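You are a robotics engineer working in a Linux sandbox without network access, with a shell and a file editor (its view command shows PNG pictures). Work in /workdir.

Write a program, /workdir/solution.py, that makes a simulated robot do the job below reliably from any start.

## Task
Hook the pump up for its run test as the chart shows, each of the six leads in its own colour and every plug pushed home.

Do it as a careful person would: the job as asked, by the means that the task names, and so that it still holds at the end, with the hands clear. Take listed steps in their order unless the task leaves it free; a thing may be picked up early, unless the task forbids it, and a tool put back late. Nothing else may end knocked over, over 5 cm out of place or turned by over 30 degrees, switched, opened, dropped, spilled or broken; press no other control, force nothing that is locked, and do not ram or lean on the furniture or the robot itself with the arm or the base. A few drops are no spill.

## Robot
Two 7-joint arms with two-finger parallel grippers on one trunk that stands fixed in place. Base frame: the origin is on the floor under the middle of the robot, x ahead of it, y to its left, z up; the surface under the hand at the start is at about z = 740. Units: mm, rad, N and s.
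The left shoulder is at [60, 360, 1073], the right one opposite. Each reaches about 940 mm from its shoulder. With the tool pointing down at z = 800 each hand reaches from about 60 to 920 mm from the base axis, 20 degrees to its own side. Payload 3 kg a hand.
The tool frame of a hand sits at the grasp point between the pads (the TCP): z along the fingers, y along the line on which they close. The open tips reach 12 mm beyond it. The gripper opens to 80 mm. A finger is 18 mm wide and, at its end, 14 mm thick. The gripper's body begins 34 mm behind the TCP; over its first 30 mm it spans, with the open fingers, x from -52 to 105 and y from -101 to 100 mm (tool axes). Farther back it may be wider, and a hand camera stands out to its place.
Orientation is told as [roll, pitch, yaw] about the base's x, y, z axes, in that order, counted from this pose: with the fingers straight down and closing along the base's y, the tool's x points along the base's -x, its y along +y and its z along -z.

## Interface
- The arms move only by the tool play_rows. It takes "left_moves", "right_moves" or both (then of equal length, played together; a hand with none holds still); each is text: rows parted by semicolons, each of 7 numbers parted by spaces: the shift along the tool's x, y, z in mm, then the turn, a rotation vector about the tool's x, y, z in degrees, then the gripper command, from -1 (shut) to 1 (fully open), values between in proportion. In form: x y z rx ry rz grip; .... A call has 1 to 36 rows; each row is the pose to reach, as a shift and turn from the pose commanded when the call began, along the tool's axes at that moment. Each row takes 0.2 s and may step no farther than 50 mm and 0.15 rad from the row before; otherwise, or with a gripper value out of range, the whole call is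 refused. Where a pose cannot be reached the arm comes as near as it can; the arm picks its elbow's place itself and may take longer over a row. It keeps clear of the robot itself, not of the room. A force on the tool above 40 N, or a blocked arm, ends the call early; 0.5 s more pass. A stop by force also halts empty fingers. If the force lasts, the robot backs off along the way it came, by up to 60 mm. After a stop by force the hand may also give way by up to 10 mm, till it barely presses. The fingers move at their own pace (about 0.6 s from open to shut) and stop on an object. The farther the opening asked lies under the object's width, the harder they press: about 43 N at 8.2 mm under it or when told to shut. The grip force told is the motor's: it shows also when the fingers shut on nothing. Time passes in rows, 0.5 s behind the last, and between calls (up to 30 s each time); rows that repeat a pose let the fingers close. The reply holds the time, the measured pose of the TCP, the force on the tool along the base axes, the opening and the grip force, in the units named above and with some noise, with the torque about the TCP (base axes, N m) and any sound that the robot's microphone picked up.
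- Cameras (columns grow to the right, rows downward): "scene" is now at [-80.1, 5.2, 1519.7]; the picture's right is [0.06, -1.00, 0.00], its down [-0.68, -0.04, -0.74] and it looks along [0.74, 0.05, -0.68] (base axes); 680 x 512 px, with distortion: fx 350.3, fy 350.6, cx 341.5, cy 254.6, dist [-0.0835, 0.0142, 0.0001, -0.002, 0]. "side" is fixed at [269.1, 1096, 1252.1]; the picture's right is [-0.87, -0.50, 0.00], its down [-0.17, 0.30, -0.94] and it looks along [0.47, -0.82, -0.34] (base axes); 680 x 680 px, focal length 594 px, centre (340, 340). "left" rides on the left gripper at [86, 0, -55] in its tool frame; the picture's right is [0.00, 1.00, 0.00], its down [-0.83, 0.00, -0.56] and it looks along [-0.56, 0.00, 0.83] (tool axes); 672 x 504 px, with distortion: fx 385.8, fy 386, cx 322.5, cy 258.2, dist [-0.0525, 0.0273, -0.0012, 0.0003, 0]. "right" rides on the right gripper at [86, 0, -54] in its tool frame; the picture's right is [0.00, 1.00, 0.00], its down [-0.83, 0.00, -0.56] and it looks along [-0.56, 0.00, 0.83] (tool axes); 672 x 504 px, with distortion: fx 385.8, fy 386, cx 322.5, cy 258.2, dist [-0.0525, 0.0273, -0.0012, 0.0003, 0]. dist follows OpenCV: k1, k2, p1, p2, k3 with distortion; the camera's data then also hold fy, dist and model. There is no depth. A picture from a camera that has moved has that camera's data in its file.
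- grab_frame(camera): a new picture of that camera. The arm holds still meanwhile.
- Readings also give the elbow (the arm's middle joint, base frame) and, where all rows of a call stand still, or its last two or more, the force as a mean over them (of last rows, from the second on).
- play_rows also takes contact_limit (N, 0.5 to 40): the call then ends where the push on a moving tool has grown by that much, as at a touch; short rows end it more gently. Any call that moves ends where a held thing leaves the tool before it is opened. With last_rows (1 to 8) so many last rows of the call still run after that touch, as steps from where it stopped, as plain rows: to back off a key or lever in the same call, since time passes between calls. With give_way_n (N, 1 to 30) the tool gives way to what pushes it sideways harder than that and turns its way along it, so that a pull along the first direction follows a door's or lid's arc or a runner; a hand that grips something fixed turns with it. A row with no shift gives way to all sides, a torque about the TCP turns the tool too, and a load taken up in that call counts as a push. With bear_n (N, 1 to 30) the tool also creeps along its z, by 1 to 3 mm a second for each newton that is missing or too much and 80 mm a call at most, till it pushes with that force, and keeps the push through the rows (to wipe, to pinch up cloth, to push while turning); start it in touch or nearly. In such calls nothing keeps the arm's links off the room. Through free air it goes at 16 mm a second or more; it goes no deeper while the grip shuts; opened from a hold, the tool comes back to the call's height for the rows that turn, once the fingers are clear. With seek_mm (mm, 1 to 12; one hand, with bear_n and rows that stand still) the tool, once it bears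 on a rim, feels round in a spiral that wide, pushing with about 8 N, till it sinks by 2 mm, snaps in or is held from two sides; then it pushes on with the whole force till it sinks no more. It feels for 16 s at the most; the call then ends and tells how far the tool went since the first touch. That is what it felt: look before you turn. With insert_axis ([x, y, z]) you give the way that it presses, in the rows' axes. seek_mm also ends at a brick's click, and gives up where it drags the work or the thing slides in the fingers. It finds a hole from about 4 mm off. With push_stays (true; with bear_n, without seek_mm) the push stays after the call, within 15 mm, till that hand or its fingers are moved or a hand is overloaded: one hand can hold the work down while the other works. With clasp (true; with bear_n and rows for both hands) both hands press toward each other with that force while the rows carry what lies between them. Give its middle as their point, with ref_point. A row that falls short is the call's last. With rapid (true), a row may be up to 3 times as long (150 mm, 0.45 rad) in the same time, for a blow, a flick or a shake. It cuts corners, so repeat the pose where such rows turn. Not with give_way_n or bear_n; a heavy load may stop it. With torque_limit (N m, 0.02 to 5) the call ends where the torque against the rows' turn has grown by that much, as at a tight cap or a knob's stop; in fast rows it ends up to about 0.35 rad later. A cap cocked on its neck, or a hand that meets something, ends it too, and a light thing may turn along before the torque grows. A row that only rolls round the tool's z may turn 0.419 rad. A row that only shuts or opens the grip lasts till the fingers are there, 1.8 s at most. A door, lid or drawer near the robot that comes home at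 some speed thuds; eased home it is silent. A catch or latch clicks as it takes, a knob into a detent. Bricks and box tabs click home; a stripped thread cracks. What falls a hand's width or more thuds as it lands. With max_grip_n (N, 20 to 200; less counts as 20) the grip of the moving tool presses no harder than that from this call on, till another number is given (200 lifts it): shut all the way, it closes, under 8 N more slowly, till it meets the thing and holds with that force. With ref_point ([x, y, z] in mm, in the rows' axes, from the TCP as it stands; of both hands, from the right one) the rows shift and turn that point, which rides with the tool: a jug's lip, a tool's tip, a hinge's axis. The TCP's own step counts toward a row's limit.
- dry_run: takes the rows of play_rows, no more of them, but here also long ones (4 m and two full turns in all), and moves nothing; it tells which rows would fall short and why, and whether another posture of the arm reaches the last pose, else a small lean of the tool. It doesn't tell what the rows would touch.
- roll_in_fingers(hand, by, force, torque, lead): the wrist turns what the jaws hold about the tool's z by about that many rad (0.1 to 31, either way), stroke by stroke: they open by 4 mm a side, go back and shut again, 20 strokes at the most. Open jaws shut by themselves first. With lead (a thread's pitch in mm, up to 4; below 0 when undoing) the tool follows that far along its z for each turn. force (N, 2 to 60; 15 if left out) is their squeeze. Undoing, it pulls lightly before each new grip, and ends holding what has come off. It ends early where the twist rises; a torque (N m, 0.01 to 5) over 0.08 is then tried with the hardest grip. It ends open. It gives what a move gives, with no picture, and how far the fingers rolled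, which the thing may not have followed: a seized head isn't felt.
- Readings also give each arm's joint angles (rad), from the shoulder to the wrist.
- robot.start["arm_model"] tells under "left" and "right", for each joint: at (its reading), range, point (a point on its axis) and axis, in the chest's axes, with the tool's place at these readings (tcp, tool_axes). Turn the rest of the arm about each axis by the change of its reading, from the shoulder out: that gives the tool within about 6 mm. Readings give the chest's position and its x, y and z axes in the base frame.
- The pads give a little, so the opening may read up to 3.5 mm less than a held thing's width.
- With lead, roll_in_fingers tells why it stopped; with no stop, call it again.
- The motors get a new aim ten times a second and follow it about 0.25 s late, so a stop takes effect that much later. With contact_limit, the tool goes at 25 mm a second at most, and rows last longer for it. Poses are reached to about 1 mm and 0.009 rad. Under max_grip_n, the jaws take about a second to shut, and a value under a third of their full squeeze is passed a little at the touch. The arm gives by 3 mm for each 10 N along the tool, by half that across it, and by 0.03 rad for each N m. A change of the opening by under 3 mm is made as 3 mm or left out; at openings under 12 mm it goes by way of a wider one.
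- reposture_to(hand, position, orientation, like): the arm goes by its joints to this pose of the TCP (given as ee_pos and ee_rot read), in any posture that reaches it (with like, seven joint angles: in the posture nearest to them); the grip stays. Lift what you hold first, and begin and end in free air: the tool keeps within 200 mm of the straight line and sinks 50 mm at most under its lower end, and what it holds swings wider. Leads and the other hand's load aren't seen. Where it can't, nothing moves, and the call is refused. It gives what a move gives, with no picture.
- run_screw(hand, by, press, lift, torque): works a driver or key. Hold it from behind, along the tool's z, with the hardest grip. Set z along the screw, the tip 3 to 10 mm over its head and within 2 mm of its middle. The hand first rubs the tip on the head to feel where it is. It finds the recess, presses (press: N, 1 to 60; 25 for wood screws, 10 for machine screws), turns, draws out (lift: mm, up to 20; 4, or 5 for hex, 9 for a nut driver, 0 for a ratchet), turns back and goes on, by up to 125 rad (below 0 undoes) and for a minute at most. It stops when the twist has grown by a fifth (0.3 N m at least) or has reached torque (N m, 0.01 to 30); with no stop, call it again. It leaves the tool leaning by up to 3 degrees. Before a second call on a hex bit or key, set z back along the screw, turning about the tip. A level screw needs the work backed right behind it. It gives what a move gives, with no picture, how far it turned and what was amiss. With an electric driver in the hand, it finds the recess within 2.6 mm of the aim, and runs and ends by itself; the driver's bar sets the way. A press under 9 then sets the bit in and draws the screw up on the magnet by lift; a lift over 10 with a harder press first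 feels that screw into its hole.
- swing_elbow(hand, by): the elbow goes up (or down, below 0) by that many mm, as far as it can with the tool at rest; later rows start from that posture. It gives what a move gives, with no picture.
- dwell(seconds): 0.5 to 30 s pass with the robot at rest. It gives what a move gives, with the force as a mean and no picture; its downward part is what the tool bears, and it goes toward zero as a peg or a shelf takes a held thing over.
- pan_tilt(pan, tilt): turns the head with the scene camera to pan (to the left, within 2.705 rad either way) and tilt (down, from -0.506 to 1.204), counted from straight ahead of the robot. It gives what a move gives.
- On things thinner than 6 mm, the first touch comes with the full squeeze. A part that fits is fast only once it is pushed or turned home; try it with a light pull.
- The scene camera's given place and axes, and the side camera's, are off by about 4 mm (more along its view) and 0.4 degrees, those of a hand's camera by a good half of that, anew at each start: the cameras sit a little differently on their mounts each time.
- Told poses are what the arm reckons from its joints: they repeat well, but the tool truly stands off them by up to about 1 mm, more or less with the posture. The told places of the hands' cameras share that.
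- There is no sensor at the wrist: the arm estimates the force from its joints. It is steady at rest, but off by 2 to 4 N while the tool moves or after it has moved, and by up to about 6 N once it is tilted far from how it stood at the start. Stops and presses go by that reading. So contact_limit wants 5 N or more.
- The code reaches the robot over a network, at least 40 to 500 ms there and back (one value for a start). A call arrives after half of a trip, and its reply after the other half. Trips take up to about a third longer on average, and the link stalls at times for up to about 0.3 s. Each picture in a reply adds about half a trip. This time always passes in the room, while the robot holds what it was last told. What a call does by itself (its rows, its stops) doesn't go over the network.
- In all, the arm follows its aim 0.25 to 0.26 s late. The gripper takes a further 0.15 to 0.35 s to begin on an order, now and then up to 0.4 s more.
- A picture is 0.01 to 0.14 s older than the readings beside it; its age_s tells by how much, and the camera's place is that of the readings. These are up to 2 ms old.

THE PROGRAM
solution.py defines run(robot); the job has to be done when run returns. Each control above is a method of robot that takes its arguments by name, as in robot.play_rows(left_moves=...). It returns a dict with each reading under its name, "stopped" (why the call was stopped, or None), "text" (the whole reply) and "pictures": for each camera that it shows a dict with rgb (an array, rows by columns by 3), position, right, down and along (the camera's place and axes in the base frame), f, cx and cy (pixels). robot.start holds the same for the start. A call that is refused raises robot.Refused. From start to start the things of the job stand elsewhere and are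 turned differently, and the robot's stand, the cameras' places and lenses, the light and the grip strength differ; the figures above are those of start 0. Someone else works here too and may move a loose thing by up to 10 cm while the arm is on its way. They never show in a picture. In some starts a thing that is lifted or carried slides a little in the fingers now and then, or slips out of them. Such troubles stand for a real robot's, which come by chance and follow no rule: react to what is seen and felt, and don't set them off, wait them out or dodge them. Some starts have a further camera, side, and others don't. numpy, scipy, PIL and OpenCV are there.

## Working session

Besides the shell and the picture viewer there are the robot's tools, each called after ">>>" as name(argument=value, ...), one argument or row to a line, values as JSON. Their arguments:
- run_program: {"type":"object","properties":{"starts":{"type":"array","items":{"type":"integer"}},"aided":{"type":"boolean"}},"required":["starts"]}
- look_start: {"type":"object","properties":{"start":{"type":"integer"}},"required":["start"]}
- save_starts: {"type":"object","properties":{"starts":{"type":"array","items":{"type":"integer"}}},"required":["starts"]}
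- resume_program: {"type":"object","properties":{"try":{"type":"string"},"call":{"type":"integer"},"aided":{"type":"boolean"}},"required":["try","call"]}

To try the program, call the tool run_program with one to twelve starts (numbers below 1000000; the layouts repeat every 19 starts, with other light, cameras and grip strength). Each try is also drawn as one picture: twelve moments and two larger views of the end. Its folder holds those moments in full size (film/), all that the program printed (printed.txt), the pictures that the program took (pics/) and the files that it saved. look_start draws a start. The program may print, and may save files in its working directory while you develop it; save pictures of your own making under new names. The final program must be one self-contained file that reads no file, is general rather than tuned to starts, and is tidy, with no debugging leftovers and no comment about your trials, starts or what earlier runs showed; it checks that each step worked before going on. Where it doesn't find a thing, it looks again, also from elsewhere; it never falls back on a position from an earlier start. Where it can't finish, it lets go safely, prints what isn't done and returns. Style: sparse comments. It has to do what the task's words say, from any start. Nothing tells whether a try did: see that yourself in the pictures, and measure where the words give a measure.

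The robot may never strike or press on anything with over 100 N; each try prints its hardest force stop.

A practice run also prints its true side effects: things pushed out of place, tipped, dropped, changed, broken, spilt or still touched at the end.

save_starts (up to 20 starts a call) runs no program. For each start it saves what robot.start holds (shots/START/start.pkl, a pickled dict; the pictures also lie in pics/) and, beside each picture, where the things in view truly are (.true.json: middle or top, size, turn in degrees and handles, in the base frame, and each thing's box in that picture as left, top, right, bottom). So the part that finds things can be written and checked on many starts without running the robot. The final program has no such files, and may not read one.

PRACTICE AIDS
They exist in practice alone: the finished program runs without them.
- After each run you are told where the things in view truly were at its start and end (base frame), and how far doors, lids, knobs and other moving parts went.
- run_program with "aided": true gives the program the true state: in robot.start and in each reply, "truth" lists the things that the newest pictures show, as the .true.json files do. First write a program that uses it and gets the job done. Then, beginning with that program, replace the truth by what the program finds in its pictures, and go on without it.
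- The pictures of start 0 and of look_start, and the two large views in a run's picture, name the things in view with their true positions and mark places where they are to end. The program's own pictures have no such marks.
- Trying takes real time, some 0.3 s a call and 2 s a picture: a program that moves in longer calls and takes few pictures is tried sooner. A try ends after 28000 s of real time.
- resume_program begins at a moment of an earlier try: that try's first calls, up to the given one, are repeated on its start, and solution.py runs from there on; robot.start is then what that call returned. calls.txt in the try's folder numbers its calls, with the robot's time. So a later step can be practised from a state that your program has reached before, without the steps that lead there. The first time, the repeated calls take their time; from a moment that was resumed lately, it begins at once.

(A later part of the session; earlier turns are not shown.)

```bash
cd /workdir; cat src/d_bench.py src/z_dev.py; cat dev.py t_look.py; ls runs runs/009_start4 | head -80
```

```text
# ---------------------------------------------------------------- the bench from above (rig frame, 1 mm cells)

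MAP_FROM, MAP_SHAPE, MAP_Z = vec(-330, -640), (420, 1280), 4.0
CELLS = np.dstack([*(np.indices(MAP_SHAPE) + MAP_FROM[:, None, None]), np.full(MAP_SHAPE, MAP_Z)])
HUES = {"red": (1.8, 0.48, 0.43), "blue": (0.49, 0.92, 1.67), "green": (0.48, 1.35, 0.7), "yellow": (2, 1.6, 0.53)}
RIG_PARTS = [cuboid((0, BOX_DEPTH), (a, b), (0, h)) for a, b, h in BOXES] + [cuboid((4, BOX_DEPTH), (-312, 312), (0, 20))]

Plug = namedtuple("Plug", "colour pose")


def cell_of(points):
    cells = np.rint(np.asarray(points)[..., :2] - MAP_FROM).astype(int)
    return np.clip(cells[..., 0], 0, MAP_SHAPE[0] - 1), np.clip(cells[..., 1], 0, MAP_SHAPE[1] - 1)


def paint(layer, points, value):
    corners = np.clip(np.rint(points[:, :2] - MAP_FROM), -5000, 5000).astype(np.int32)[:, ::-1]
    cv2.fillConvexPoly(layer, cv2.convexHull(corners), value)


def grown(layer, radius):
    return cv2.dilate(layer, disc(2 * radius + 1))


def ramp(values, low, high):
    return np.clip((values - low) / (high - low), 0, 1)


def crisp(response, least):
    """1 inside things that give this response, 0 on their blurred fringe and elsewhere."""
    peak = grown(np.maximum(response, 1e-3), 4)
    return ramp(response / peak, 0.45, 0.7) * ramp(response, least, least + 0.12)


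def from_above(view, things):
    """The picture's log colours on the map's cells, and the cells that these things leave in sight."""
    uv = view.project(CELLS)
    hidden = np.zeros(MAP_SHAPE, np.uint8)
    for part in things + [view.tool.at(part) for part in finger_parts(view.gap)]:
        stretch = (view.eye[2] - MAP_Z) / np.maximum(view.eye[2] - part[:, 2:], 1)
        paint(hidden, view.eye + (part - view.eye) * stretch, 1)
    colours = np.log(sample(cv2.GaussianBlur(view.rgb, (0, 0), 0.6), uv) + 10)
    return colours, view.shows(uv) & (grown(hidden, 1) == 0)


def find_front_edge(views):
    """The x of the bench's front edge, from its brown facing; None where it doesn't show."""
    profiles = []
    for view in views:
        colours, seen = from_above(view, [])
        brown = np.ma.array(colours[..., 0] - colours[..., 2], mask=~seen)[:200, 240:-240]
        profiles.append(np.ma.median(brown[:-5] - brown[5:], axis=1).filled(0))
    drop = ndimage.uniform_filter1d(np.mean(profiles, 0), 3)
    return MAP_FROM[0] + np.argmax(drop) + 4 if drop.max() > 0.1 else None


def find_fixtures(views):
    """Cells behind the leads or beside the bench that show something large, such as the chart."""
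    found = np.zeros(MAP_SHAPE, np.uint8)
    for view in views:
        colours, seen = from_above(view, RIG_PARTS)
        tint = colours - np.median(colours[seen & (CELLS[..., 0] > -220)], axis=0)
        odd = seen & (tint.mean(2) + 2 * np.ptp(tint, axis=2) > 0.4) & (CELLS[..., 0] > -150)
        odd = cv2.morphologyEx(odd.astype(np.uint8), cv2.MORPH_OPEN, disc(7))
        found |= cv2.morphologyEx(cv2.morphologyEx(odd, cv2.MORPH_CLOSE, disc(13)), cv2.MORPH_OPEN, disc(27))
    count, labels, stats, _ = cv2.connectedComponentsWithStats(grown(found, 12))
    fixtures = np.zeros(MAP_SHAPE, np.uint8)
    for k in range(1, count):
        if stats[k, cv2.CC_STAT_AREA] > 5000:
            outline = CELLS[(labels == k) & (found > 0)]
            paint(fixtures, np.vstack([outline, outline + (400, 0, 0)]), 1)
    return grown(fixtures, 3) > 0


class Survey:
    """What lies where on the bench: a score for each colour in each cell, and the loose plugs."""

    def __init__(self, views, bare, standing):
        tint, nearest = np.zeros((*MAP_SHAPE, 3), np.float32), np.full(MAP_SHAPE, np.inf)
        self.views, self.source = views, np.zeros(MAP_SHAPE, int)
        for k, view in enumerate(views):
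            colours, seen = from_above(view, RIG_PARTS + standing)
            seen &= bare
            if not seen.any():
                continue
            distance = np.where(seen, np.linalg.norm(CELLS - view.eye, axis=2), np.inf)
            better = distance < nearest
            tint[better] = (colours - self.background(colours, seen))[better]
            nearest[better], self.source[better] = distance[better], k
        self.seen = np.isfinite(nearest)
        light = tint.mean(2)
        hues = np.log(list(HUES.values()))
        along = (tint - light[..., None]) @ unit(hues - hues.mean(1, keepdims=True)).T.astype(np.float32)
        grey = 1 - ramp(along.max(2), 0.15, 0.35)
        self.scores = {name: crisp(along[..., k], 0.2) * (along.argmax(2) == k) for k, name in enumerate(HUES)}
        self.scores["white"] = crisp(light, 0.2) * grey
        self.scores["black"] = crisp(-light, 0.35) * grey
        self.dim = ramp(-light, 0.08, 0.28) * grey
        self.brass = (crisp(along[..., 3], 0.15) * (along[..., 3] > 0.8 * along.max(2))).astype(np.float32)

    @staticmethod
    def background(colours, seen):
        coarse, known = colours[2::5, 2::5], seen[2::5, 2::5]
        coarse = np.where(known[..., None], coarse, np.median(colours[seen], axis=0))
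        smooth = cv2.medianBlur((coarse * 45).astype(np.uint8), 13).astype(np.float32) / 45
        return cv2.resize(cv2.GaussianBlur(smooth, (0, 0), 1.5), MAP_SHAPE[::-1])

    def likeness(self, colour, places, yaws):
        """How much like a plug of this colour each place and heading looks."""
        own = self.scores[colour]
        body, pin_weight = (self.dim, 1.0) if colour == "black" else (own, 0.5)
        c, s = np.cos(yaws), np.sin(yaws)

        def mean(layer, xs, ys):
            x, y = (grid.reshape(-1, 1) for grid in np.meshgrid(xs, ys))
            offsets = np.stack([x * c - y * s, x * s + y * c], -1)
            return layer[cell_of(places[:, None, None, :2] + offsets)].mean(1)

        along = range(-12, 13, 3)
        filled = np.minimum(mean(body, along, (-4.5, -2.5)), mean(body, along, (2.5, 4.5)))
        pin = mean(self.brass, range(18, 29, 2), (-1, 0, 1)) - mean(self.brass, (35, 39), (-1, 1))
        spill = mean(own, (-10, 0, 10), (-11, 11)) + mean(own, (19, 23, 27), (-6, 6)) + mean(own, (-19, -25), (-7, 7))
        tail = mean(self.dim, (-17, -19), (-1, 1)) + mean(own, (-26, -29, -32), (-1, 0, 1))
        return (1.5 - pin_weight) * filled + pin_weight * pin + 0.25 * (tail - spill)

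    def find_plugs(self, colour, count):
        body = self.dim if colour == "black" else self.scores[colour]
        likely = cv2.filter2D(body.astype(np.float32), -1, disc(11) / disc(11).sum()) > 0.6
        if colour == "black":
            _, labels, stats, _ = cv2.connectedComponentsWithStats((self.brass > 0.5).astype(np.uint8))
            self.brass[grown((stats[:, 2:4].max(1) > 30)[labels].astype(np.uint8) * (labels > 0), 1) > 0] = 0
            likely &= cv2.dilate(self.brass, np.ones((41, 41))) > 0.8
        places, yaws = CELLS[::2, ::2][likely[::2, ::2]][:3000], np.radians(np.arange(0, 360, 6))
        plugs = []
        for _ in range(count + 3):
            likeness = self.likeness(colour, places, yaws) if len(places) and len(plugs) < count else np.zeros(1)
            if likeness.max() < 1.1:
                break
            at, yaw = np.unravel_index(likeness.argmax(), likeness.shape)
            pose = Pose(vec(*places[at, :2], BODY_FLAT), turned(np.degrees(yaws[yaw])))
            view = self.views[self.source[cell_of(pose.p)]]
            fitted, share = align([view], plug_outline(colour), pose, vec(3, 2, 0.01, 0.01, 0.01, 5), (4, 2.5, 2))
            self.notes.append((colour, round(float(likeness.max()), 2), round(share, 2)))  #dev
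            if likeness.max() + share > 1.65:
                plugs.append(Plug(colour, fitted if share > 0.4 else pose))
                paint(self.brass, plugs[-1].pose.at(cuboid((-16, 33), (-7, 7), (0,))), 0)
            near = np.abs(pose.local(places))
            places = places[(near[:, 0] > 24) | (near[:, 1] > 9)]
        return plugs

    def trace(self, colour, start, end=None):
        """The cord's course, a point each mm, from near start to near end or to as far as it shows."""
        own = self.scores[colour][::2, ::2] > 0.4
        passable = grown(own.astype(np.uint8), 7) > 0
        points, on_cord = CELLS[::2, ::2][passable], own[passable]
        if not on_cord.any():
            return np.zeros((0, 3))
        pairs = KDTree(points).query_pairs(4.6, output_type="ndarray")
        length = np.linalg.norm(points[pairs[:, 0]] - points[pairs[:, 1]], axis=1)
        cost = length * np.where(on_cord[pairs].all(1), 1, 6)
        graph = sparse.coo_matrix((cost, pairs.T), shape=(len(points),) * 2)

        def nearest(place, among):
            return np.argmin(np.where(among, np.linalg.norm(points[:, :2] - place[:2], axis=1), np.inf))

        distance, before = dijkstra(graph, directed=False, indices=nearest(start, on_cord), return_predecessors=True)
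        found = on_cord & np.isfinite(distance)
        course = [np.argmax(np.where(found, distance, -1)) if end is None else nearest(end, found)]
        while before[course[-1]] >= 0:
            course.append(before[course[-1]])
        course = ndimage.gaussian_filter1d(points[course[::-1]], 1.5, axis=0, mode="nearest")
        along = np.append(0, np.cumsum(np.linalg.norm(np.diff(course, axis=0), axis=1)))
        return np.stack([np.interp(np.arange(along[-1] + 1), along, values) for values in course.T], 1)

    def crossings(self, colour, course):
        """How far along its course other cords lie over this one."""
        cells = cell_of(course)
        others = np.max([score[cells] for name, score in self.scores.items() if name != colour], 0)
        hidden = (others > 0.5) & (self.scores[colour][cells] < 0.3)
        starts = np.flatnonzero(hidden[1:] & ~hidden[:-1])
        return starts[np.diff(starts, prepend=-99) > 15]

    notes = []  #dev




import pickle, time, os
_T0 = time.time(); _N = [0]; _ARMS = []
def _vd(v):
    d = dict(v.__dict__); d['features'] = {}; d['rgb'] = d['rgb'].astype(np.uint8); d['tool'] = tuple(d['tool']); return d
def _plain(x):
    if isinstance(x, View): return ('View', _vd(x))
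    if isinstance(x, Pose): return ('Pose', tuple(x))
    if isinstance(x, (list, tuple)): return [_plain(y) for y in x]
    if isinstance(x, dict): return {k: _plain(y) for k, y in x.items()}
    return x
def keep(tag, **things):
    _N[0] += 1
    pickle.dump(_plain(things), open(f'{_N[0]:03d}_{tag}.pkl', 'wb'))
    return _N[0]
def ypr(R):
    r = Rotation.from_matrix(R).as_euler('xyz', degrees=True); return np.array([r[2], -r[1], r[0]]).round(1)
def _fmt(x):
    if isinstance(x, Pose): return f'{x.p.round(1).tolist()}{ypr(x.R).tolist()}'
    if isinstance(x, np.ndarray): return str(x.round(1).tolist())
    if isinstance(x, (float, np.floating)): return f'{x:.2f}'
    return str(x)
_LOG = open('log.txt', 'a', buffering=1)
_CALLS = [0]
def note(*things):
    t = _ARMS[0].readings['time_s'] if _ARMS else 0
    _LOG.write(f'[{t:.0f}s c{_CALLS[0]}] ' + ' '.join(map(_fmt, things)) + '\n')
class Spy:
    def __init__(s, robot): s.robot, s.start, s.Refused, s.truth = robot, robot.start, robot.Refused, None
    def __getattr__(s, name):
        def call(**kw):
            r = getattr(s.robot, name)(**kw); _CALLS[0] += 1
            if r.get('stopped') and 'as much as was asked' not in r['stopped']: note('   STOP', r['stopped'][:200])
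            for l in r['text'].split('\n'):
                if l.startswith('heard') and 'snap' not in l: note('  ', l[:80])
            if name == 'dry_run' and 'would fall short' in r['text']: note('   dry:', ' | '.join(l[:150] for l in r['text'].split('\n') if 'fall short' in l))
            if r.get('truth'): s.truth = r['truth']
            return r
        return call
def truth_near(arms, colour, p):
    T = [x for x in (arms.robot.truth or []) if x['name'] == colour + ' test plug']
    if not T: return ''
    x = min(T, key=lambda x: np.linalg.norm(arms.frame.local(x['centre']) - p))
    return f"TRUTH {arms.frame.local(x['centre']).round(1).tolist()} yaw {x['yaw']} tilt {x['tilt']} {x.get('foot_top_z')}"
import glob,pickle,json,sys
exec(''.join(open(f).read() for f in sorted(glob.glob('/workdir/src/[a-y]_*.py'))))
from mont import mont
def note(*a): pass
def keep(*a,**k): return 0
_ARMS=[]
def mkview(d):
    v=View.__new__(View); v.__dict__.update(d); v.rgb=d['rgb'].astype(np.float32); v.tool=Pose(*d['tool']); v.features={}; return v
def load(f):
    d=pickle.load(open(f,'rb'))
    if 'views' in d: d['views']=[mkview(x) for x in d['views']]
    if 'rig' in d: d['rig']=Pose(*d['rig'])
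    return d
def bgr(a): return np.ascontiguousarray(np.clip(a,0,255).astype(np.uint8)[...,::-1])
def upright(a): return np.ascontiguousarray(a[::-1,::-1])
def reframe(v,rig):
    v.eye=rig.local(v.eye); v.axes=v.axes@rig.R; v.tool=rig.inverse().then(v.tool); return v
PAL={'red':(0,0,255),'blue':(255,80,0),'green':(0,200,0),'yellow':(0,230,230),'white':(255,255,255),'black':(0,0,0)}
def draw_survey(sv,plugs=(),extra=None):
    im=np.full((*MAP_SHAPE,3),120.)
    im[~sv.seen]=(90,60,90)
    for c,s in sv.scores.items(): im=im*(1-s[...,None])+s[...,None]*np.array(PAL[c])
    im=im.astype(np.uint8)
    def px(p): return tuple(int(round(v)) for v in (p[:2]-MAP_FROM)[::-1])
    for p in plugs:
        cv2.polylines(im,[np.array([px(q) for q in p.pose.at([(-16,10,0),(16,10,0),(34,0,0),(16,-10,0),(-16,-10,0)])])],True,(255,0,255))
    if extra: extra(im,px)
    return upright(im)
class FakeRobot:
    def __init__(s,start): s.start=start
def start_views(i):
    st=pickle.load(open(f'/workdir/shots/{i}/start.pkl','rb')); arms=Arms(FakeRobot(st))
    for a in arms: a.calibrate(st)
    vs=[a.look(st) for a in arms]; rig=find_rig(vs,740); rig,_=fit_rig(vs,rig,SOCKETS,vec(5,5,1,.01,.01,.5),(8,4,2))
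    return [reframe(v,rig) for v in vs],rig
def overlay(v,items,zoom=4,size=(110,90),centre=None,gain=1.0):
    "items: list of (pose,outline)"
    c=v.project(items[0][0].p if centre is None else centre)
    im=cv2.resize(bgr(cv2.getRectSubPix(v.rgb,size,(float(c[0]),float(c[1])))*gain),None,fx=zoom,fy=zoom,interpolation=cv2.INTER_CUBIC)
    o=(np.array(size)*zoom-1)/2
    for k,(pose,outline) in enumerate(items):
        e=outline(v,pose)
        for m in v.project(pose.at((e.start+e.end)/2)):
            cv2.circle(im,tuple(int(round(t)) for t in (m-c)*zoom+o),1,((255,0,255),(255,255,0),(0,255,255))[k%3],-1)
    return upright(im)
def ypr(R):
    r=Rotation.from_matrix(R).as_euler('xyz',degrees=True); return np.array([r[2],-r[1],r[0]]).round(1)
def unplain(x):
    if isinstance(x,tuple) and x[0]=='View': return mkview(x[1])
    if isinstance(x,tuple) and x[0]=='Pose': return Pose(*x[1])
    if isinstance(x,list): return [unplain(y) for y in x]
    if isinstance(x,dict): return {k:unplain(y) for k,y in x.items()}
    return x
def kept(run,n):
    return unplain(pickle.load(open(glob.glob(f'/workdir/runs/{run}/{n:03d}_*.pkl')[0],'rb')))
from dev import *
import re
def show(run,ns,out,cols=2,scale=1.0,crop=(130,1150)):
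    ims=[]
    for n in ns:
        d=kept(run,n)
        standing=[mouth_of(s)+cuboid((-44,0),(-9,9),(-8,8)) for s in d['plugged']]
        sv=Survey(d['views'],~d['fixtures']&(CELLS[...,0]>d['edge']-18),standing)
        plugs=[p for c in COLOURS for p in sv.find_plugs(c,len([s for s in CHART[c] if s not in d['plugged']]))]
        im=draw_survey(sv,plugs)[70:350,crop[0]:crop[1]].copy()
        cv2.putText(im,str(n),(5,20),0,.7,(255,255,255),2)
        ims.append(im)
    while len(ims)%cols: ims.append(ims[0]*0)
    cv2.imwrite(out,cv2.resize(np.vstack([np.hstack(ims[i:i+cols]) for i in range(0,len(ims),cols)]),None,fx=scale,fy=scale,interpolation=cv2.INTER_AREA))
def surveys(run): return [int(m) for m in re.findall(r'survey (\d+)',open(f'/workdir/runs/{run}/log.txt').read())]
if __name__=='__main__':
    run=sys.argv[1]; ns=surveys(run); a,b,c=map(int,sys.argv[2].split(':'))
    print(ns[a:b:c]); show(run,ns[a:b:c],'v/sv.png',2,0.8)
runs:
002_start0
003_start0
004_start0
005_start0
006_start0
007_start0
007_start1
007_start10
007_start11
007_start2
007_start3
007_start4
007_start5
007_start6
007_start7
007_start8
007_start9
008_start0
008_start11
009_start0
009_start18
009_start4
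009_start5
010_start0
011_start0

runs/009_start4:
001_setup.pkl
002_survey.pkl
003_close.pkl
004_survey.pkl
005_close.pkl
006_survey.pkl
007_close.pkl
008_survey.pkl
009_close.pkl
010_survey.pkl
011_close.pkl
012_survey.pkl
013_close.pkl
014_held.pkl
015_held.pkl
016_held.pkl
017_held.pkl
018_held.pkl
019_survey.pkl
020_survey.pkl
021_survey.pkl
022_close.pkl
023_held.pkl
024_held.pkl
025_survey.pkl
026_close.pkl
027_survey.pkl
028_close.pkl
029_held.pkl
030_held.pkl
031_survey.pkl
032_close.pkl
033_survey.pkl
034_close.pkl
035_survey.pkl
036_close.pkl
037_survey.pkl
038_close.pkl
039_survey.pkl
040_close.pkl
041_survey.pkl
042_close.pkl
043_survey.pkl
044_close.pkl
045_held.pkl
046_survey.pkl
047_close.pkl
048_held.pkl
049_held.pkl
050_survey.pkl
051_close.pkl
052_survey.pkl
```

```bash
cd /workdir; cat t_ik.py; head -30 runs/009_start4/log.txt | cut -c1-250; grep -h "^\[.*rig" runs/009*/log.txt | cut -c1-200
```

```text
from dev import *
st=pickle.load(open('shots/0/start.pkl','rb'))
class Kin:
    def __init__(s,m,chest):
        s.at=np.array(m['at']); s.rng=np.array(m['range']); s.pt=np.array(m['point'])+chest; s.ax=unit(np.array(m['axis'])); s.tool=Pose(np.array(m['tcp'])+chest,np.array(m['tool_axes']).T)
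    def fk(s,q):
        T=ORIGIN; J=[];P=[]
        for p,a,d in zip(s.pt,s.ax,q-s.at):
            P.append(T.at(p)); J.append(T.R@a)
            R=Rotation.from_rotvec(a*d).as_matrix(); T=T.then(Pose(p-R@p,R))
        T=T.then(s.tool); J=np.array(J);P=np.array(P)
        return T,np.vstack([np.cross(J,T.p-P).T/300,J.T]),P
    def ik(s,goal,q=None,j3=0.0,limit=False):
        q=(s.at if q is None else q).copy(); q[2]=j3
        for it in range(60):
            T,J,P=s.fk(q); e=np.append((goal.p-T.p)/300,Rotation.from_matrix(goal.R@T.R.T).as_rotvec())
            if np.abs(e).max()<1e-3: break
            J[:,2]=0
            dq=J.T@np.linalg.solve(J@J.T+1e-3*np.eye(6),e); q+=dq*min(1,.4/np.abs(dq).max())
        return q,np.abs(e).max()<3e-3,P
L=Kin(st['arm_model']['left'],vec(0,0,1073))
if __name__=='__main__':
    print('side grip, left arm, j3=0: max heading by (x rig, y base)')
    for x in (-220,-160,-115,-40):
        row=[]
        for y in (-200,-100,0,100,200,300,400,500):
            q=None;best=None
            for h in range(0,140,3):
                q,ok,_=L.ik(Pose(vec(785+x,y,755),tool_axes(h,30)),q)
                if ok and q[6]<L.rng[6,1] and q[3]>0.45: best=h
            row.append(best)
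        print(x,row)
    print('socket poses: j4 (elbow bend; straight 0.47)')
    for y in (-250,-200,-150,-100,-50,0,100,266,366):
        q,ok,P=L.ik(Pose(vec(763,y,790),tool_axes(0,31))); print(y,ok,q.round(2),np.linalg.norm(P[5]-P[0]).round())
    for pitch,x,z in ((-22,-150,340),(-10,-215,350),(-5,-235,340),(0,-260,340)):
        print('post',pitch,x,z,[ (y,int(np.linalg.norm(L.ik(camera_over(785+x,y,740+z,pitch))[2][5]-L.pt[0]))) for y in (-75,0,100,225,350,500)])
[4s c6] rig [786.0, -1.8, 739.5][0.1, -0.0, -0.0] edge -244.00 [array([ 0.43488661,  0.71160586, -4.35007094]), array([1.2638727 , 3.18373184, 0.41120093])] 1
[8s c12] survey 2 11 loose 0 in
[8s c13] RELAY blue right [-61.8, -176.0, 6.0][-86.7, 0.0, -0.0] to [-174.0, -324.0, 6.0][-98.2, -0.0, 0.0] EndGrip(turn=90, pitch=30, offset=4)
[12s c15] close 3 [-62.8, -175.8, 7.1][-86.9, -0.2, -0.7] 1.00 [-0.3, -1.0, 1.1]
[18s c18] took EndGrip(turn=90, pitch=30, offset=4) rest -0.50 gap 26.80 F [-0.4, -0.3, 1.4]
[33s c30] survey 4 11 loose 0 in
[33s c31] RELAY blue left [-66.4, 213.3, 6.0][81.3, -0.0, 0.0] to [-120.0, 360.0, 6.0][86.4, -0.0, 0.0] EndGrip(turn=-90, pitch=30, offset=4)
[37s c33] close 5 [-66.9, 214.4, 6.9][81.0, -0.5, 1.7] 0.96 [1.0, 0.7, 0.9]
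[43s c36] took EndGrip(turn=-90, pitch=30, offset=4) rest -0.61 gap 26.90 F [-0.8, 0.6, 1.8]
[57s c48] survey 6 11 loose 0 in
[57s c49] RELAY white right [-54.3, -98.8, 6.0][-69.2, 0.0, 0.0] to [-174.0, -24.0, 6.0][-98.3, -0.0, 0.0] EndGrip(turn=90, pitch=30, offset=4)
[61s c51] close 7 [-55.2, -99.6, 7.4][-69.4, 0.0, -1.2] 1.00 [0.4, -1.2, 1.4]
[67s c54] took EndGrip(turn=90, pitch=30, offset=4) rest -0.85 gap 26.80 F [-0.4, 0.3, 0.5]
[82s c66] survey 8 11 loose 0 in
[82s c67] RELAY red left [-47.7, 158.4, 6.0][95.2, 0.0, 0.0] to [-162.0, 324.0, 6.0][99.7, -0.0, 0.0] EndGrip(turn=-90, pitch=30, offset=4)
[87s c69] close 9 [-48.2, 159.3, 7.0][94.9, -0.3, 1.2] 0.95 [0.9, 0.5, 1.0]
[94s c72] took EndGrip(turn=-90, pitch=30, offset=4) rest -0.21 gap 26.90 F [-1.6, -0.8, 5.2]
[110s c84] survey 10 11 loose 0 in
[110s c85] RELAY red right [-39.6, -212.6, 6.0][-76.2, -0.0, -0.0] to [-216.0, -300.0, 6.0][-94.4, -0.0, 0.0] EndGrip(turn=90, pitch=30, offset=4)
[114s c87] close 11 [-40.8, -211.4, 6.6][-76.9, 0.2, -0.6] 1.00 [-1.4, -0.8, 0.6]
[119s c90] took EndGrip(turn=90, pitch=30, offset=4) rest 0.33 gap 26.80 F [-0.9, -0.3, 0.2]
[135s c102] survey 12 11 loose 0 in
[135s c103] PLUG IN black pump Z2 right [-97.7, -316.5, 6.0][-69.2, 0.0, 0.0] SideGrip(pitch=29, back=8)
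[139s c105] close 13 [-97.9, -314.7, 7.2][-69.6, 0.2, -0.2] 1.00 [-1.7, 0.5, 1.2]
[144s c108] took SideGrip(pitch=29, back=8) rest 0.97 gap 12.40 F [-2.0, -1.7, 2.1]
[147s c110] mouth [-0.0, 0.8, 0.8] 1.00 F [-1.6, -1.3, 0.6]
[147s c110] held 14 [-91.5, -171.3, 49.2][-0.5, 0.5, -0.0] 0.71 gap 12.40 
[150s c113] held 15 [-38.1, -226.3, 41.4][0.6, -4.8, -2.0] 0.71 gap 12.40 
[151s c114] tip [-3.0, -0.3, -0.4] allowed 23.34 pitch 33.52
[152s c115] push 10.50 9 -> -1.84 F 0.30 snap False
[6s c6] rig [785.1, 1.1, 739.7][0.2, 0.0, -0.0] edge -244.00 [array([-1.97180206,  1.64986749,  4.1511573 ]), array([ 1.9962508 , -0.2188573 , -3.14183032])] 1
[37s c25] RELAY red right [-65.2, -185.1, 6.0][-89.3, 0.0, 0.0] to [-156.0, -240.0, 6.0][-93.2, -0.0, 0.0] EndGrip(turn=90, pitch=30, offset=4)
[63s c40] RELAY blue right [-15.1, -226.5, 6.0][-86.8, 0.0, 0.0] to [-216.0, -204.0, 6.0][-104.0, -0.0, 0.0] EndGrip(turn=90, pitch=34, offset=-3)
[154s c90] PLUG IN yellow capacitor C1 right [-182.9, -217.2, 6.0][-89.5, -0.0, -0.0] SideGrip(pitch=29, back=8)
[167s c96]    STOP stopped in row 6 (right hand): the held thing left the tool; the commanded pose is now the measured one
[169s c96] SETBACK stopped in row 6 (right hand): the held thing left the tool; the commanded pose is now the measured one
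[177s c102] PLUG IN yellow capacitor C1 right [-183.0, -203.7, 6.0][-98.5, 0.0, -0.0] SideGrip(pitch=29, back=8)
[213s c122] PLUG IN blue pump U2 right [-207.2, -142.7, 6.0][-110.0, 0.0, -0.0] SideGrip(pitch=29, back=8)
[346s c192] PLUG IN black pump Z2 right [-115.3, -236.7, 6.0][-104.7, -0.0, -0.0] SideGrip(pitch=29, back=8)
[436s c239] PLUG IN red pump U1 right [-160.8, -239.0, 6.0][-96.5, -0.0, -0.0] SideGrip(pitch=29, back=8)
[474s c259] PLUG IN green pump PE right [-173.3, -161.4, 6.0][-95.3, 0.0, -0.0] SideGrip(pitch=29, back=8)
[602s c326] RELAY black right [-113.2, -243.8, 6.0][-108.6, -0.0, -0.0] to [-162.0, -276.0, 6.0][-87.6, -0.0, 0.0] EndGrip(turn=90, pitch=30, offset=4)
[667s c361] PLUG IN black pump Z2 right [-162.5, -245.2, 6.0][-116.8, -0.0, -0.0] SideGrip(pitch=29, back=8)
[806s c430] PLUG IN white pump Z1 right [-174.8, -78.0, 6.0][29.3, -0.0, 0.0] SideGrip(pitch=29, back=8)
[6s c7] rig [782.1, -299.9, 740.6][0.3, 0.0, 0.0] edge -242.00 [array([-0.6441278 , -2.72927204, -1.55077956]), array([-1.21802699, -1.84033187, -0.24493686])] 1
[10s c13]    dry: left hand would fall short: row 1, 2, 3, 4, 5 (row 1: the arm is stretched; short by 516.0 mm and 0.82 rad; no clear posture reaches the last pose fro | right hand would fall short: 
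[10s c15]    dry: left hand would fall short: row 1, 2, 3, 4, 5 (row 1: the arm is stretched; short by 516.0 mm and 0.82 rad; no clear posture reaches the last pose fro | right hand would fall short: 
[10s c17]    dry: left hand would fall short: row 1, 2, 3, 4, 5 (row 1: the arm is stretched; short by 516.0 mm and 0.82 rad; no clear posture reaches the last pose fro | right hand would fall short: 
[10s c18] RELAY blue right [-19.3, 267.1, 6.0][84.1, -0.0, -0.0] to [-118.0, 360.0, 6.0][93.4, -0.0, 0.0] EndGrip(turn=-90, pitch=31, offset=0)
[44s c38]    dry: left hand would fall short: row 1, 2, 3, 4, 5 (row 1: the arm is stretched; short by 376.0 mm and 0.471 rad; no clear posture reaches the last pose fr | right hand would fall short: 
[44s c40]    dry: left hand would fall short: row 1, 2, 3, 4, 5 (row 1: the arm is stretched; short by 376.0 mm and 0.471 rad; no clear posture reaches the last pose fr | right hand would fall short: 
[44s c42]    dry: left hand would fall short: row 1, 2, 3, 4, 5 (row 1: the arm is stretched; short by 376.0 mm and 0.471 rad; no clear posture reaches the last pose fr | right hand would fall short: 
[44s c43] RELAY red right [-7.0, 183.9, 6.0][83.5, 0.0, -0.0] to [-202.0, 348.0, 6.0][99.3, -0.0, 0.0] EndGrip(turn=-84, pitch=38, offset=-5)
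[69s c57]    dry: left hand would fall short: row 1, 2, 3, 4, 5 (row 1: the arm is stretched; short by 471.0 mm and 0.838 rad; no clear posture reaches the last pose fr | right hand would fall short: 
[69s c59]    dry: left hand would fall short: row 1, 2, 3, 4, 5 (row 1: the arm is stretched; short by 471.0 mm and 0.838 rad; no clear posture reaches the last pose fr | right hand would fall short: 
[69s c61]    dry: left hand would fall short: row 1, 2, 3, 4, 5 (row 1: the arm is stretched; short by 471.0 mm and 0.838 rad; no clear posture reaches the last pose fr | right hand would fall short: 
[69s c63]    dry: left hand would fall short: row 1, 2, 3, 4, 5, 6 (row 1: the arm is stretched; short by 636.0 mm and 1.71 rad; no clear posture reaches the last pose  | right hand would fall short: 
[69s c65]    dry: left hand would fall short: row 1, 2, 3, 4, 5, 6 (row 1: the arm is stretched; short by 363.0 mm and 1.501 rad; no clear posture reaches the last pose | right hand would fall short: 
[69s c67]    dry: left hand would fall short: row 1, 2, 3, 4, 5, 6 (row 1: the arm is stretched; short by 365.0 mm and 1.117 rad; no clear posture reaches the last pose | right hand would fall short: 
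[69s c68] PLUG IN white capacitor C2 right [-62.2, 421.9, 6.0][84.5, -0.0, 0.0] SideGrip(pitch=29, back=8)
[111s c91]    dry: left hand would fall short: row 1, 2, 3, 4, 5 (row 1: the arm is stretched; short by 483.0 mm and 0.855 rad; no clear posture reaches the last pose fr | right hand would fall short:
[111s c93]    dry: left hand would fall short: row 1, 2, 3, 4, 5 (row 1: the arm is stretched; short by 483.0 mm and 0.855 rad; no clear posture reaches the last pose fr | right hand would fall short:
[111s c95]    dry: left hand would fall short: row 1, 2, 3, 4, 5 (row 1: the arm is stretched; short by 475.0 mm and 0.855 rad; no clear posture reaches the last pose fr | right hand would fall short:
[111s c97]    dry: left hand would fall short: row 1, 2, 3, 4, 5, 6 (row 1: the arm is stretched; short by 280.0 mm and 1.204 rad; no clear posture reaches the last pose | right hand would fall short:
[111s c99]    dry: left hand would fall short: row 1, 2, 3, 4, 5 (row 1: the arm is stretched; short by 250.0 mm and 0.506 rad; no clear posture reaches the last pose fr | right hand would fall short:
[111s c101]    dry: left hand would fall short: row 1, 2, 3, 4, 5 (row 1: the arm is stretched; short by 250.0 mm and 0.506 rad; no clear posture reaches the last pose fr | right hand would fall short
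[111s c103]    dry: left hand would fall short: row 1, 2, 3, 4, 5 (row 1: the arm is stretched; short by 250.0 mm and 0.506 rad; no clear posture reaches the last pose fr | right hand would fall short
[111s c105]    dry: left hand would fall short: row 1, 2, 3, 4, 5 (row 1: the arm is stretched; short by 435.0 mm and 2.967 rad; no clear posture reaches the last pose fr | right hand would fall short
[111s c107]    dry: left hand would fall short: row 1, 2, 3, 4, 5 (row 1: the arm is stretched; short by 435.0 mm and 2.967 rad; no clear posture reaches the last pose fr | right hand would fall short
[111s c108]    dry: left hand would fall short: row 1, 2, 3, 4, 5 (row 1: the arm is stretched; short by 51.0 mm and 0.0 rad; no clear posture reaches the last pose from  | right hand would fall short
[111s c109]    dry: left hand would fall short: row 1, 2, 3, 4, 5 (row 1: the arm is stretched; short by 435.0 mm and 2.967 rad; no clear posture reaches the last pose fr | right hand would fall short
[111s c111]    dry: left hand would fall short: row 1, 2, 3, 4, 5, 6 (row 1: the arm is stretched; short by 648.0 mm and 1.745 rad; no clear posture reaches the last pose | right hand would fall short
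[111s c113]    dry: left hand would fall short: row 1, 2, 3, 4, 5, 6 (row 1: the arm is stretched; short by 377.0 mm and 1.152 rad; no clear posture reaches the last pose | right hand would fall short
[111s c114] RELAY black right [-143.9, 182.2, 6.0][83.2, -0.0, 0.0] to [-184.0, 156.0, 6.0][88.7, -0.0, 0.0] EndGrip(turn=-90, pitch=30, offset=4)
[147s c134]    dry: left hand would fall short: row 1, 2, 3, 4, 5 (row 1: the arm is stretched; short by 377.0 mm and 0.471 rad; no clear posture reaches the last pose fr | right hand would fall short
[147s c136]    dry: left hand would fall short: row 1, 2, 3, 4, 5 (row 1: the arm is stretched; short by 377.0 mm and 0.471 rad; no clear posture reaches the last pose fr | right hand would fall short
[147s c138]    dry: left hand would fall short: row 1, 2, 3, 4, 5 (row 1: the arm is stretched; short by 377.0 mm and 0.471 rad; no clear posture reaches the last pose fr | right hand would fall short
[147s c140]    dry: left hand would fall short: row 1, 2, 3, 4, 5, 6 (row 1: the arm is stretched; short by 191.0 mm and 0.646 rad; no clear posture reaches the last pose | right hand would fall short
[147s c142]    dry: left hand would fall short: row 1, 2, 3 (row 1: the arm is stretched; short by 577.0 mm and 1.204 rad; no clear posture reaches the last pose from her | right hand would fall short
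[147s c144]    dry: left hand would fall short: row 1, 2, 3 (row 1: the arm is stretched; short by 550.0 mm and 1.152 rad; no clear posture reaches the last pose from her | right hand would fall short
[147s c146]    dry: left hand would fall short: row 1, 2, 3 (row 1: the arm is stretched; short by 493.0 mm and 1.082 rad; no clear posture reaches the last pose from her | right hand would fall short
[147s c148]    dry: left hand would fall short: row 1, 2, 3 (row 1: the arm is stretched; short by 553.0 mm and 1.204 rad; no clear posture reaches the last pose from her | right hand would fall short
[147s c150]    dry: left hand would fall short: row 1, 2, 3 (row 1: the arm is stretched; short by 515.0 mm and 0.785 rad; no clear posture reaches the last pose from her | right hand would fall short
[147s c152]    dry: left hand would fall short: row 1, 2, 3 (row 1: the arm is stretched; short by 540.0 mm and 1.518 rad; no clear posture reaches the last pose from her | right hand would fall short
[147s c154]    dry: left hand would fall short: row 1, 2, 3 (row 1: the arm is stretched; short by 540.0 mm and 0.82 rad; no clear posture reaches the last pose from here | right hand would fall short
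[147s c156]    dry: left hand would fall short: row 1, 2, 3 (row 1: the arm is stretched; short by 566.0 mm and 1.606 rad; no clear posture reaches the last pose from her | right hand would fall short
[147s c158]    dry: left hand would fall short: row 1, 2, 3 (row 1: the arm is stretched; short by 537.0 mm and 1.501 rad; no clear posture reaches the last pose from her | right hand would fall short
[147s c160]    dry: left hand would fall short: row 1, 2, 3 (row 1: the arm is stretched; short by 302.0 mm and 1.222 rad; no clear posture reaches the last pose from her | right hand would fall short
[147s c162]    dry: left hand would fall short: row 1, 2, 3 (row 1: the arm is stretched; short by 297.0 mm and 0.506 rad; no clear posture reaches the last pose from her | right hand would fall short
[147s c164]    dry: left hand would fall short: row 1, 2, 3 (row 1: the arm is stretched; short by 211.0 mm and 0.349 rad; no clear posture reaches the last pose from her | right hand would fall short
< truncated lines 128-1441 >
... (row 4: joint 7 at its end (1 is at the shoulder); short by 173.0 mm and 1.396 rad; no clear posture reaches the
[1080s c1033]    dry: right hand would fall short: row 6 (row 6: the arm is stretched; short by 72.0 mm and 0.0 rad; no clear posture reaches the last pose from here)
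[1080s c1034]    dry: left hand would fall short: row 1, 2, 3, 4 (row 1: the arm is stretched; short by 136.0 mm and 0.384 rad; another posture of the arm reaches the last  | right hand would fall sho
[1080s c1036] FETCH white right pinch [-73.1, -161.7, 13.9][162.9, -15.0, 180.0] tail 133.21 traced 172.61 to [-180.0, 240.0, 6.0][103.6, -0.0, 0.0]
[1100s c1047]    dry: right hand would fall short: row 6 (row 6: the arm is stretched; short by 72.0 mm and 0.0 rad; no clear posture reaches the last pose from here)
[1100s c1048]    dry: left hand would fall short: row 1, 2, 3, 4 (row 1: the arm is stretched; short by 137.0 mm and 0.384 rad; another posture of the arm reaches the last  | right hand would fall sho
[1100s c1049]    dry: right hand would fall short: row 4, 5 (row 4: joint 7 at its end (1 is at the shoulder); short by 172.0 mm and 1.414 rad; no clear posture reaches the
[1109s c1057]    dry: right hand would fall short: row 6 (row 6: the arm is stretched; short by 72.0 mm and 0.0 rad; no clear posture reaches the last pose from here)
[1109s c1058]    dry: left hand would fall short: row 1, 2, 3, 4 (row 1: the arm is stretched; short by 136.0 mm and 0.384 rad; another posture of the arm reaches the last  | right hand would fall sho
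[1109s c1060] FETCH white right pinch [-76.0, -177.9, 14.4][163.2, -22.0, 180.0] tail 151.47 traced 186.05 to [-180.0, 240.0, 6.0][103.6, -0.0, 0.0]
[1118s c1065]    STOP stopped in row 8 (right hand): the force on the tool passed its limit at 56 N (the readings are from after the stop); the commanded pose is now the measured one
[1121s c1065] SETBACK stopped in row 8 (right hand): the force on the tool passed its limit at 56 N (the readings are from after the stop); the commanded pose is now the measured one
[1133s c1076]    dry: right hand would fall short: row 6 (row 6: the arm is stretched; short by 73.0 mm and 0.0 rad; no clear posture reaches the last pose from here)
[1133s c1077]    dry: left hand would fall short: row 1, 2, 3, 4 (row 1: the arm is stretched; short by 120.0 mm and 0.262 rad; another posture of the arm reaches the last  | right hand would fall sho
[1133s c1079]    dry: right hand would fall short: row 5, 6 (row 5: the arm is stretched; short by 98.0 mm and 0.209 rad; another posture of the arm reaches the last pose)
[1133s c1080]    dry: right hand would fall short: row 5, 6 (row 5: the arm is stretched; short by 66.0 mm and 0.0 rad; another posture of the arm reaches the last pose)
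[1133s c1082] PLUG IN blue tester N right [-179.3, -61.1, 6.0][120.9, -0.0, -0.0] SideGrip(pitch=33, back=11)
[1166s c1100]    dry: right hand would fall short: row 6 (row 6: the arm is stretched; short by 72.0 mm and 0.0 rad; no clear posture reaches the last pose from here)
[1166s c1101]    dry: left hand would fall short: row 1, 2, 3, 4 (row 1: the arm is stretched; short by 135.0 mm and 0.384 rad; another posture of the arm reaches the last  | right hand would fall sho
[1166s c1102]    dry: right hand would fall short: row 4, 5 (row 4: joint 7 at its end (1 is at the shoulder); short by 223.0 mm and 1.606 rad; no clear posture reaches the
[1175s c1110]    dry: right hand would fall short: row 6 (row 6: the arm is stretched; short by 73.0 mm and 0.0 rad; no clear posture reaches the last pose from here)
[1175s c1111]    dry: left hand would fall short: row 1, 2, 3, 4 (row 1: the arm is stretched; short by 134.0 mm and 0.384 rad; another posture of the arm reaches the last  | right hand would fall sho
[1175s c1112]    dry: right hand would fall short: row 4, 5 (row 4: joint 7 at its end (1 is at the shoulder); short by 223.0 mm and 1.606 rad; no clear posture reaches the
[1185s c1120]    dry: right hand would fall short: row 6 (row 6: the arm is stretched; short by 72.0 mm and 0.0 rad; no clear posture reaches the last pose from here)
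[1185s c1121]    dry: left hand would fall short: row 1, 2, 3, 4 (row 1: the arm is stretched; short by 135.0 mm and 0.384 rad; another posture of the arm reaches the last  | right hand would fall sho
[1185s c1123] FETCH blue right pinch [-131.2, -123.4, 14.4][-129.8, -22.0, -180.0] tail 30.27 traced 115.78 to [-180.0, -480.0, 6.0][-89.4, -0.0, 0.0]
[1209s c1134]    dry: right hand would fall short: row 6 (row 6: the arm is stretched; short by 74.0 mm and 0.0 rad; no clear posture reaches the last pose from here)
[1209s c1135]    dry: left hand would fall short: row 1, 2, 3, 4 (row 1: the arm is stretched; short by 123.0 mm and 0.332 rad; another posture of the arm reaches the last  | right hand would fall sho
[1209s c1136] PLUG IN blue pump U2 right [-198.8, -351.1, 6.0][121.6, -0.0, -0.0] SideGrip(pitch=29, back=8)
[1246s c1160]    dry: right hand would fall short: row 6 (row 6: the arm is stretched; short by 74.0 mm and 0.0 rad; no clear posture reaches the last pose from here)
[1246s c1161]    dry: left hand would fall short: row 1, 2, 3, 4 (row 1: the arm is stretched; short by 119.0 mm and 0.314 rad; another posture of the arm reaches the last  | right hand would fall sho
[1246s c1162] RELAY blue right [-149.9, -141.9, 6.0][108.2, -0.0, 0.0] to [-186.0, 276.0, 6.0][104.2, -0.0, 0.0] EndGrip(turn=-90, pitch=30, offset=4)
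[1273s c1178]    dry: right hand would fall short: row 6 (row 6: the arm is stretched; short by 73.0 mm and 0.0 rad; no clear posture reaches the last pose from here)
[1273s c1179]    dry: left hand would fall short: row 1, 2, 3, 4 (row 1: the arm is stretched; short by 117.0 mm and 0.314 rad; another posture of the arm reaches the last  | right hand would fall sho
[1302s c1201]    dry: right hand would fall short: row 6 (row 6: the arm is stretched; short by 73.0 mm and 0.0 rad; no clear posture reaches the last pose from here)
[1302s c1202]    dry: left hand would fall short: row 1, 2, 3, 4 (row 1: the arm is stretched; short by 120.0 mm and 0.314 rad; another posture of the arm reaches the last  | right hand would fall sho
[1302s c1203]    dry: left hand would fall short: row 1, 2, 3, 4, 5 (row 1: the arm is stretched; short by 94.0 mm and 0.0 rad; no clear posture reaches the last pose from  | right hand would fall sho
[1329s c1220]    dry: right hand would fall short: row 6 (row 6: the arm is stretched; short by 73.0 mm and 0.0 rad; no clear posture reaches the last pose from here)
[1329s c1221]    dry: left hand would fall short: row 1, 2, 3, 4 (row 1: the arm is stretched; short by 121.0 mm and 0.332 rad; another posture of the arm reaches the last  | right hand would fall sho
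[1358s c1243]    dry: right hand would fall short: row 6 (row 6: the arm is stretched; short by 71.0 mm and 0.0 rad; no clear posture reaches the last pose from here)
[1358s c1244]    dry: left hand would fall short: row 1, 2, 3, 4 (row 1: the arm is stretched; short by 118.0 mm and 0.314 rad; another posture of the arm reaches the last  | right hand would fall sho
[1358s c1245] RELAY white right [-92.8, -79.5, 6.0][-100.8, -0.0, 0.0] to [-192.0, -444.0, 6.0][-104.8, -0.0, 0.0] EndGrip(turn=90, pitch=30, offset=4)
[1384s c1262]    dry: right hand would fall short: row 6 (row 6: the arm is stretched; short by 71.0 mm and 0.0 rad; no clear posture reaches the last pose from here)
[1384s c1263]    dry: left hand would fall short: row 1, 2, 3, 4 (row 1: the arm is stretched; short by 118.0 mm and 0.297 rad; another posture of the arm reaches the last  | right hand would fall sho
[1384s c1264] PLUG IN white pump Z1 right [-191.3, -402.3, 6.0][-101.8, 0.0, -0.0] SideGrip(pitch=29, back=8)
[1416s c1285]    dry: right hand would fall short: row 6 (row 6: the arm is stretched; short by 72.0 mm and 0.0 rad; no clear posture reaches the last pose from here)
[1416s c1286]    dry: left hand would fall short: row 1, 2, 3, 4 (row 1: the arm is stretched; short by 118.0 mm and 0.314 rad; another posture of the arm reaches the last  | right hand would fall sho
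[1416s c1288] FETCH yellow right pinch [-148.7, -348.0, 12.0][100.0, -0.0, 180.0] tail 30.38 traced 400.48 to [-150.0, -420.0, 6.0][-100.6, -0.0, 0.0]
[1434s c1299]    dry: right hand would fall short: row 6 (row 6: the arm is stretched; short by 73.0 mm and 0.0 rad; no clear posture reaches the last pose from here)
[1434s c1300]    dry: left hand would fall short: row 1, 2, 3, 4 (row 1: the arm is stretched; short by 50.0 mm and 0.122 rad; another posture of the arm reaches the last p | right hand would fall sho
[1434s c1301] RELAY yellow right [-146.2, -371.1, 6.0][-72.3, 0.0, -0.0] to [-150.0, -420.0, 6.0][-100.6, -0.0, 0.0] EndGrip(turn=90, pitch=30, offset=4)
[1456s c1316]    dry: right hand would fall short: row 6 (row 6: the arm is stretched; short by 72.0 mm and 0.0 rad; no clear posture reaches the last pose from here)
[1456s c1317]    dry: left hand would fall short: row 1, 2, 3, 4 (row 1: the arm is stretched; short by 161.0 mm and 0.471 rad; another posture of the arm reaches the last  | right hand would fall sho
[1456s c1319] FETCH yellow right pinch [-131.4, -360.0, 12.0][82.3, -0.0, -180.0] tail 30.29 traced 408.08 to [-144.0, -420.0, 6.0][-100.0, -0.0, 0.0]
[1476s c1330]    dry: right hand would fall short: row 6 (row 6: the arm is stretched; short by 73.0 mm and 0.0 rad; no clear posture reaches the last pose from here)
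[1476s c1331]    dry: left hand would fall short: row 1, 2, 3, 4 (row 1: the arm is stretched; short by 70.0 mm and 0.192 rad; another posture of the arm reaches the last p | right hand would fall sho
[1476s c1333] FETCH yellow right pinch [-154.8, -324.0, 12.0][103.8, -0.0, 180.0] tail 30.39 traced 394.39 to [-150.0, -420.0, 6.0][-100.6, -0.0, 0.0]
[1497s c1344]    dry: right hand would fall short: row 6 (row 6: the arm is stretched; short by 73.0 mm and 0.0 rad; no clear posture reaches the last pose from here)
[1497s c1345]    dry: left hand would fall short: row 1, 2, 3 (row 1: the arm is stretched; short by 12.0 mm and 0.035 rad; another posture of the arm reaches the last pose | right hand would fall sho
[6s c6] rig [785.9, -2.6, 739.3][-0.2, 0.0, -0.0] edge -243.00 [array([-0.25412917, -0.12302837, -1.89199103]), array([-1.53867829,  0.77067755, -0.72939894])] 1
[10s c10] RELAY white right [-74.2, -259.6, 6.0][-91.7, -0.0, 0.0] to [-143.0, -180.0, 6.0][-100.2, -0.0, 0.0] EndGrip(turn=90, pitch=30, offset=4)
[34s c25] RELAY black right [-46.8, -248.8, 6.0][-97.1, -0.0, 0.0] to [-149.0, -108.0, 6.0][-95.4, -0.0, 0.0] EndGrip(turn=90, pitch=30, offset=4)
[87s c55] RELAY blue right [-24.6, -120.9, 6.0][-87.1, 0.0, 0.0] to [-149.0, -48.0, 6.0][-101.5, -0.0, 0.0] EndGrip(turn=90, pitch=30, offset=4)
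[196s c118]    dry: right hand would fall short: row 1, 2, 3, 4 (row 1: joint 2, 7 at its end (1 is at the shoulder); short by 16.0 mm and 0.262 rad; another posture of t
[196s c120]    dry: right hand would fall short: row 1, 2, 3, 4 (row 1: joint 2, 7 at its end (1 is at the shoulder); short by 24.0 mm and 0.314 rad; another posture of t
[228s c139]    dry: right hand would fall short: row 1, 2, 3, 4 (row 1: joint 2, 7 at its end (1 is at the shoulder); short by 14.0 mm and 0.227 rad; another posture of t
[228s c141]    dry: right hand would fall short: row 1, 2, 3, 4 (row 1: joint 2, 7 at its end (1 is at the shoulder); short by 26.0 mm and 0.314 rad; another posture of t
[243s c151]    dry: right hand would fall short: row 1, 2, 3, 4 (row 1: joint 2, 7 at its end (1 is at the shoulder); short by 6.0 mm and 0.087 rad; another posture of th
[243s c153]    dry: right hand would fall short: row 1, 2, 3, 4 (row 1: joint 2, 7 at its end (1 is at the shoulder); short by 26.0 mm and 0.314 rad; another posture of t
[270s c170] PLUG IN black pump Z2 right [-149.1, -110.7, 6.0][-89.8, -0.0, -0.0] SideGrip(pitch=29, back=8)
[344s c211]    dry: right hand would fall short: row 1, 2, 3, 4 (row 1: joint 2, 7 at its end (1 is at the shoulder); short by 12.0 mm and 0.14 rad; another posture of th
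[344s c213] PLUG IN white pump Z1 right [-154.3, -194.1, 6.0][-105.6, -0.0, 0.0] SideGrip(pitch=29, back=8)
[420s c256]    dry: right hand would fall short: row 1, 2, 3, 4 (row 1: joint 2, 7 at its end (1 is at the shoulder); short by 14.0 mm and 0.157 rad; another posture of t
[437s c266]    dry: right hand would fall short: row 1, 2, 3, 4 (row 1: joint 2, 7 at its end (1 is at the shoulder); short by 14.0 mm and 0.157 rad; another posture of t
[437s c268] RELAY red right [-17.4, -350.3, 6.0][-90.3, -0.0, -0.0] to [-119.0, -396.0, 6.0][-86.8, -0.0, 0.0] EndGrip(turn=90, pitch=30, offset=4)
[463s c283]    dry: right hand would fall short: row 1, 2, 3, 4 (row 1: joint 2, 7 at its end (1 is at the shoulder); short by 13.0 mm and 0.157 rad; another posture of t
[463s c286]    dry: right hand would fall short: row 6 (row 6: the arm is stretched; short by 19.0 mm and 0.0 rad; no clear posture reaches the last pose from here)
[463s c287] PLUG IN red pump U1 right [-119.2, -399.5, 6.0][-86.6, 0.0, 0.0] SideGrip(pitch=29, back=8)
[500s c308]    dry: right hand would fall short: row 6 (row 6: the arm is stretched; short by 21.0 mm and 0.0 rad; no clear posture reaches the last pose from here)
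[566s c344]    dry: right hand would fall short: row 1, 2, 3, 4 (row 1: joint 2, 7 at its end (1 is at the shoulder); short by 13.0 mm and 0.157 rad; another posture of t
[566s c346] PLUG IN yellow capacitor C1 right [-197.6, -355.9, 6.0][-88.9, 0.0, -0.0] SideGrip(pitch=29, back=8)
[672s c402]    dry: right hand would fall short: row 1, 2, 3, 4 (row 1: joint 2, 7 at its end (1 is at the shoulder); short by 13.0 mm and 0.157 rad; another posture of t
[672s c404] PLUG IN green pump PE right [-175.1, -251.6, 6.0][-86.5, -0.0, -0.0] SideGrip(pitch=29, back=8)
[746s c444] RELAY blue right [-165.6, -75.8, 6.0][-134.0, 0.0, -0.0] to [-191.0, -72.0, 6.0][-104.8, -0.0, 0.0] EndGrip(turn=90, pitch=30, offset=4)
[812s c482] RELAY blue right [-187.4, -75.7, 6.0][-112.9, 0.0, -0.0] to [-203.0, -96.0, 6.0][-97.1, -0.0, 0.0] EndGrip(turn=90, pitch=30, offset=4)
[837s c497] PLUG IN blue pump U2 right [-201.5, -98.3, 6.0][-106.9, 0.0, -0.0] SideGrip(pitch=29, back=8)
[874s c518] FETCH blue right pinch [-155.5, -72.0, 14.4][-76.0, -22.0, -180.0] tail 342.91 traced 492.27 to [-185.0, 288.0, 6.0][103.8, -0.0, 0.0]
[887s c523]    STOP stopped in row 19 (right hand): the force on the tool passed its limit at 47 N (the readings are from after the stop); the commanded pose is now the measured one
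[892s c523] SETBACK stopped in row 19 (right hand): the force on the tool passed its limit at 47 N (the readings are from after the stop); the commanded pose is now the measured one
```

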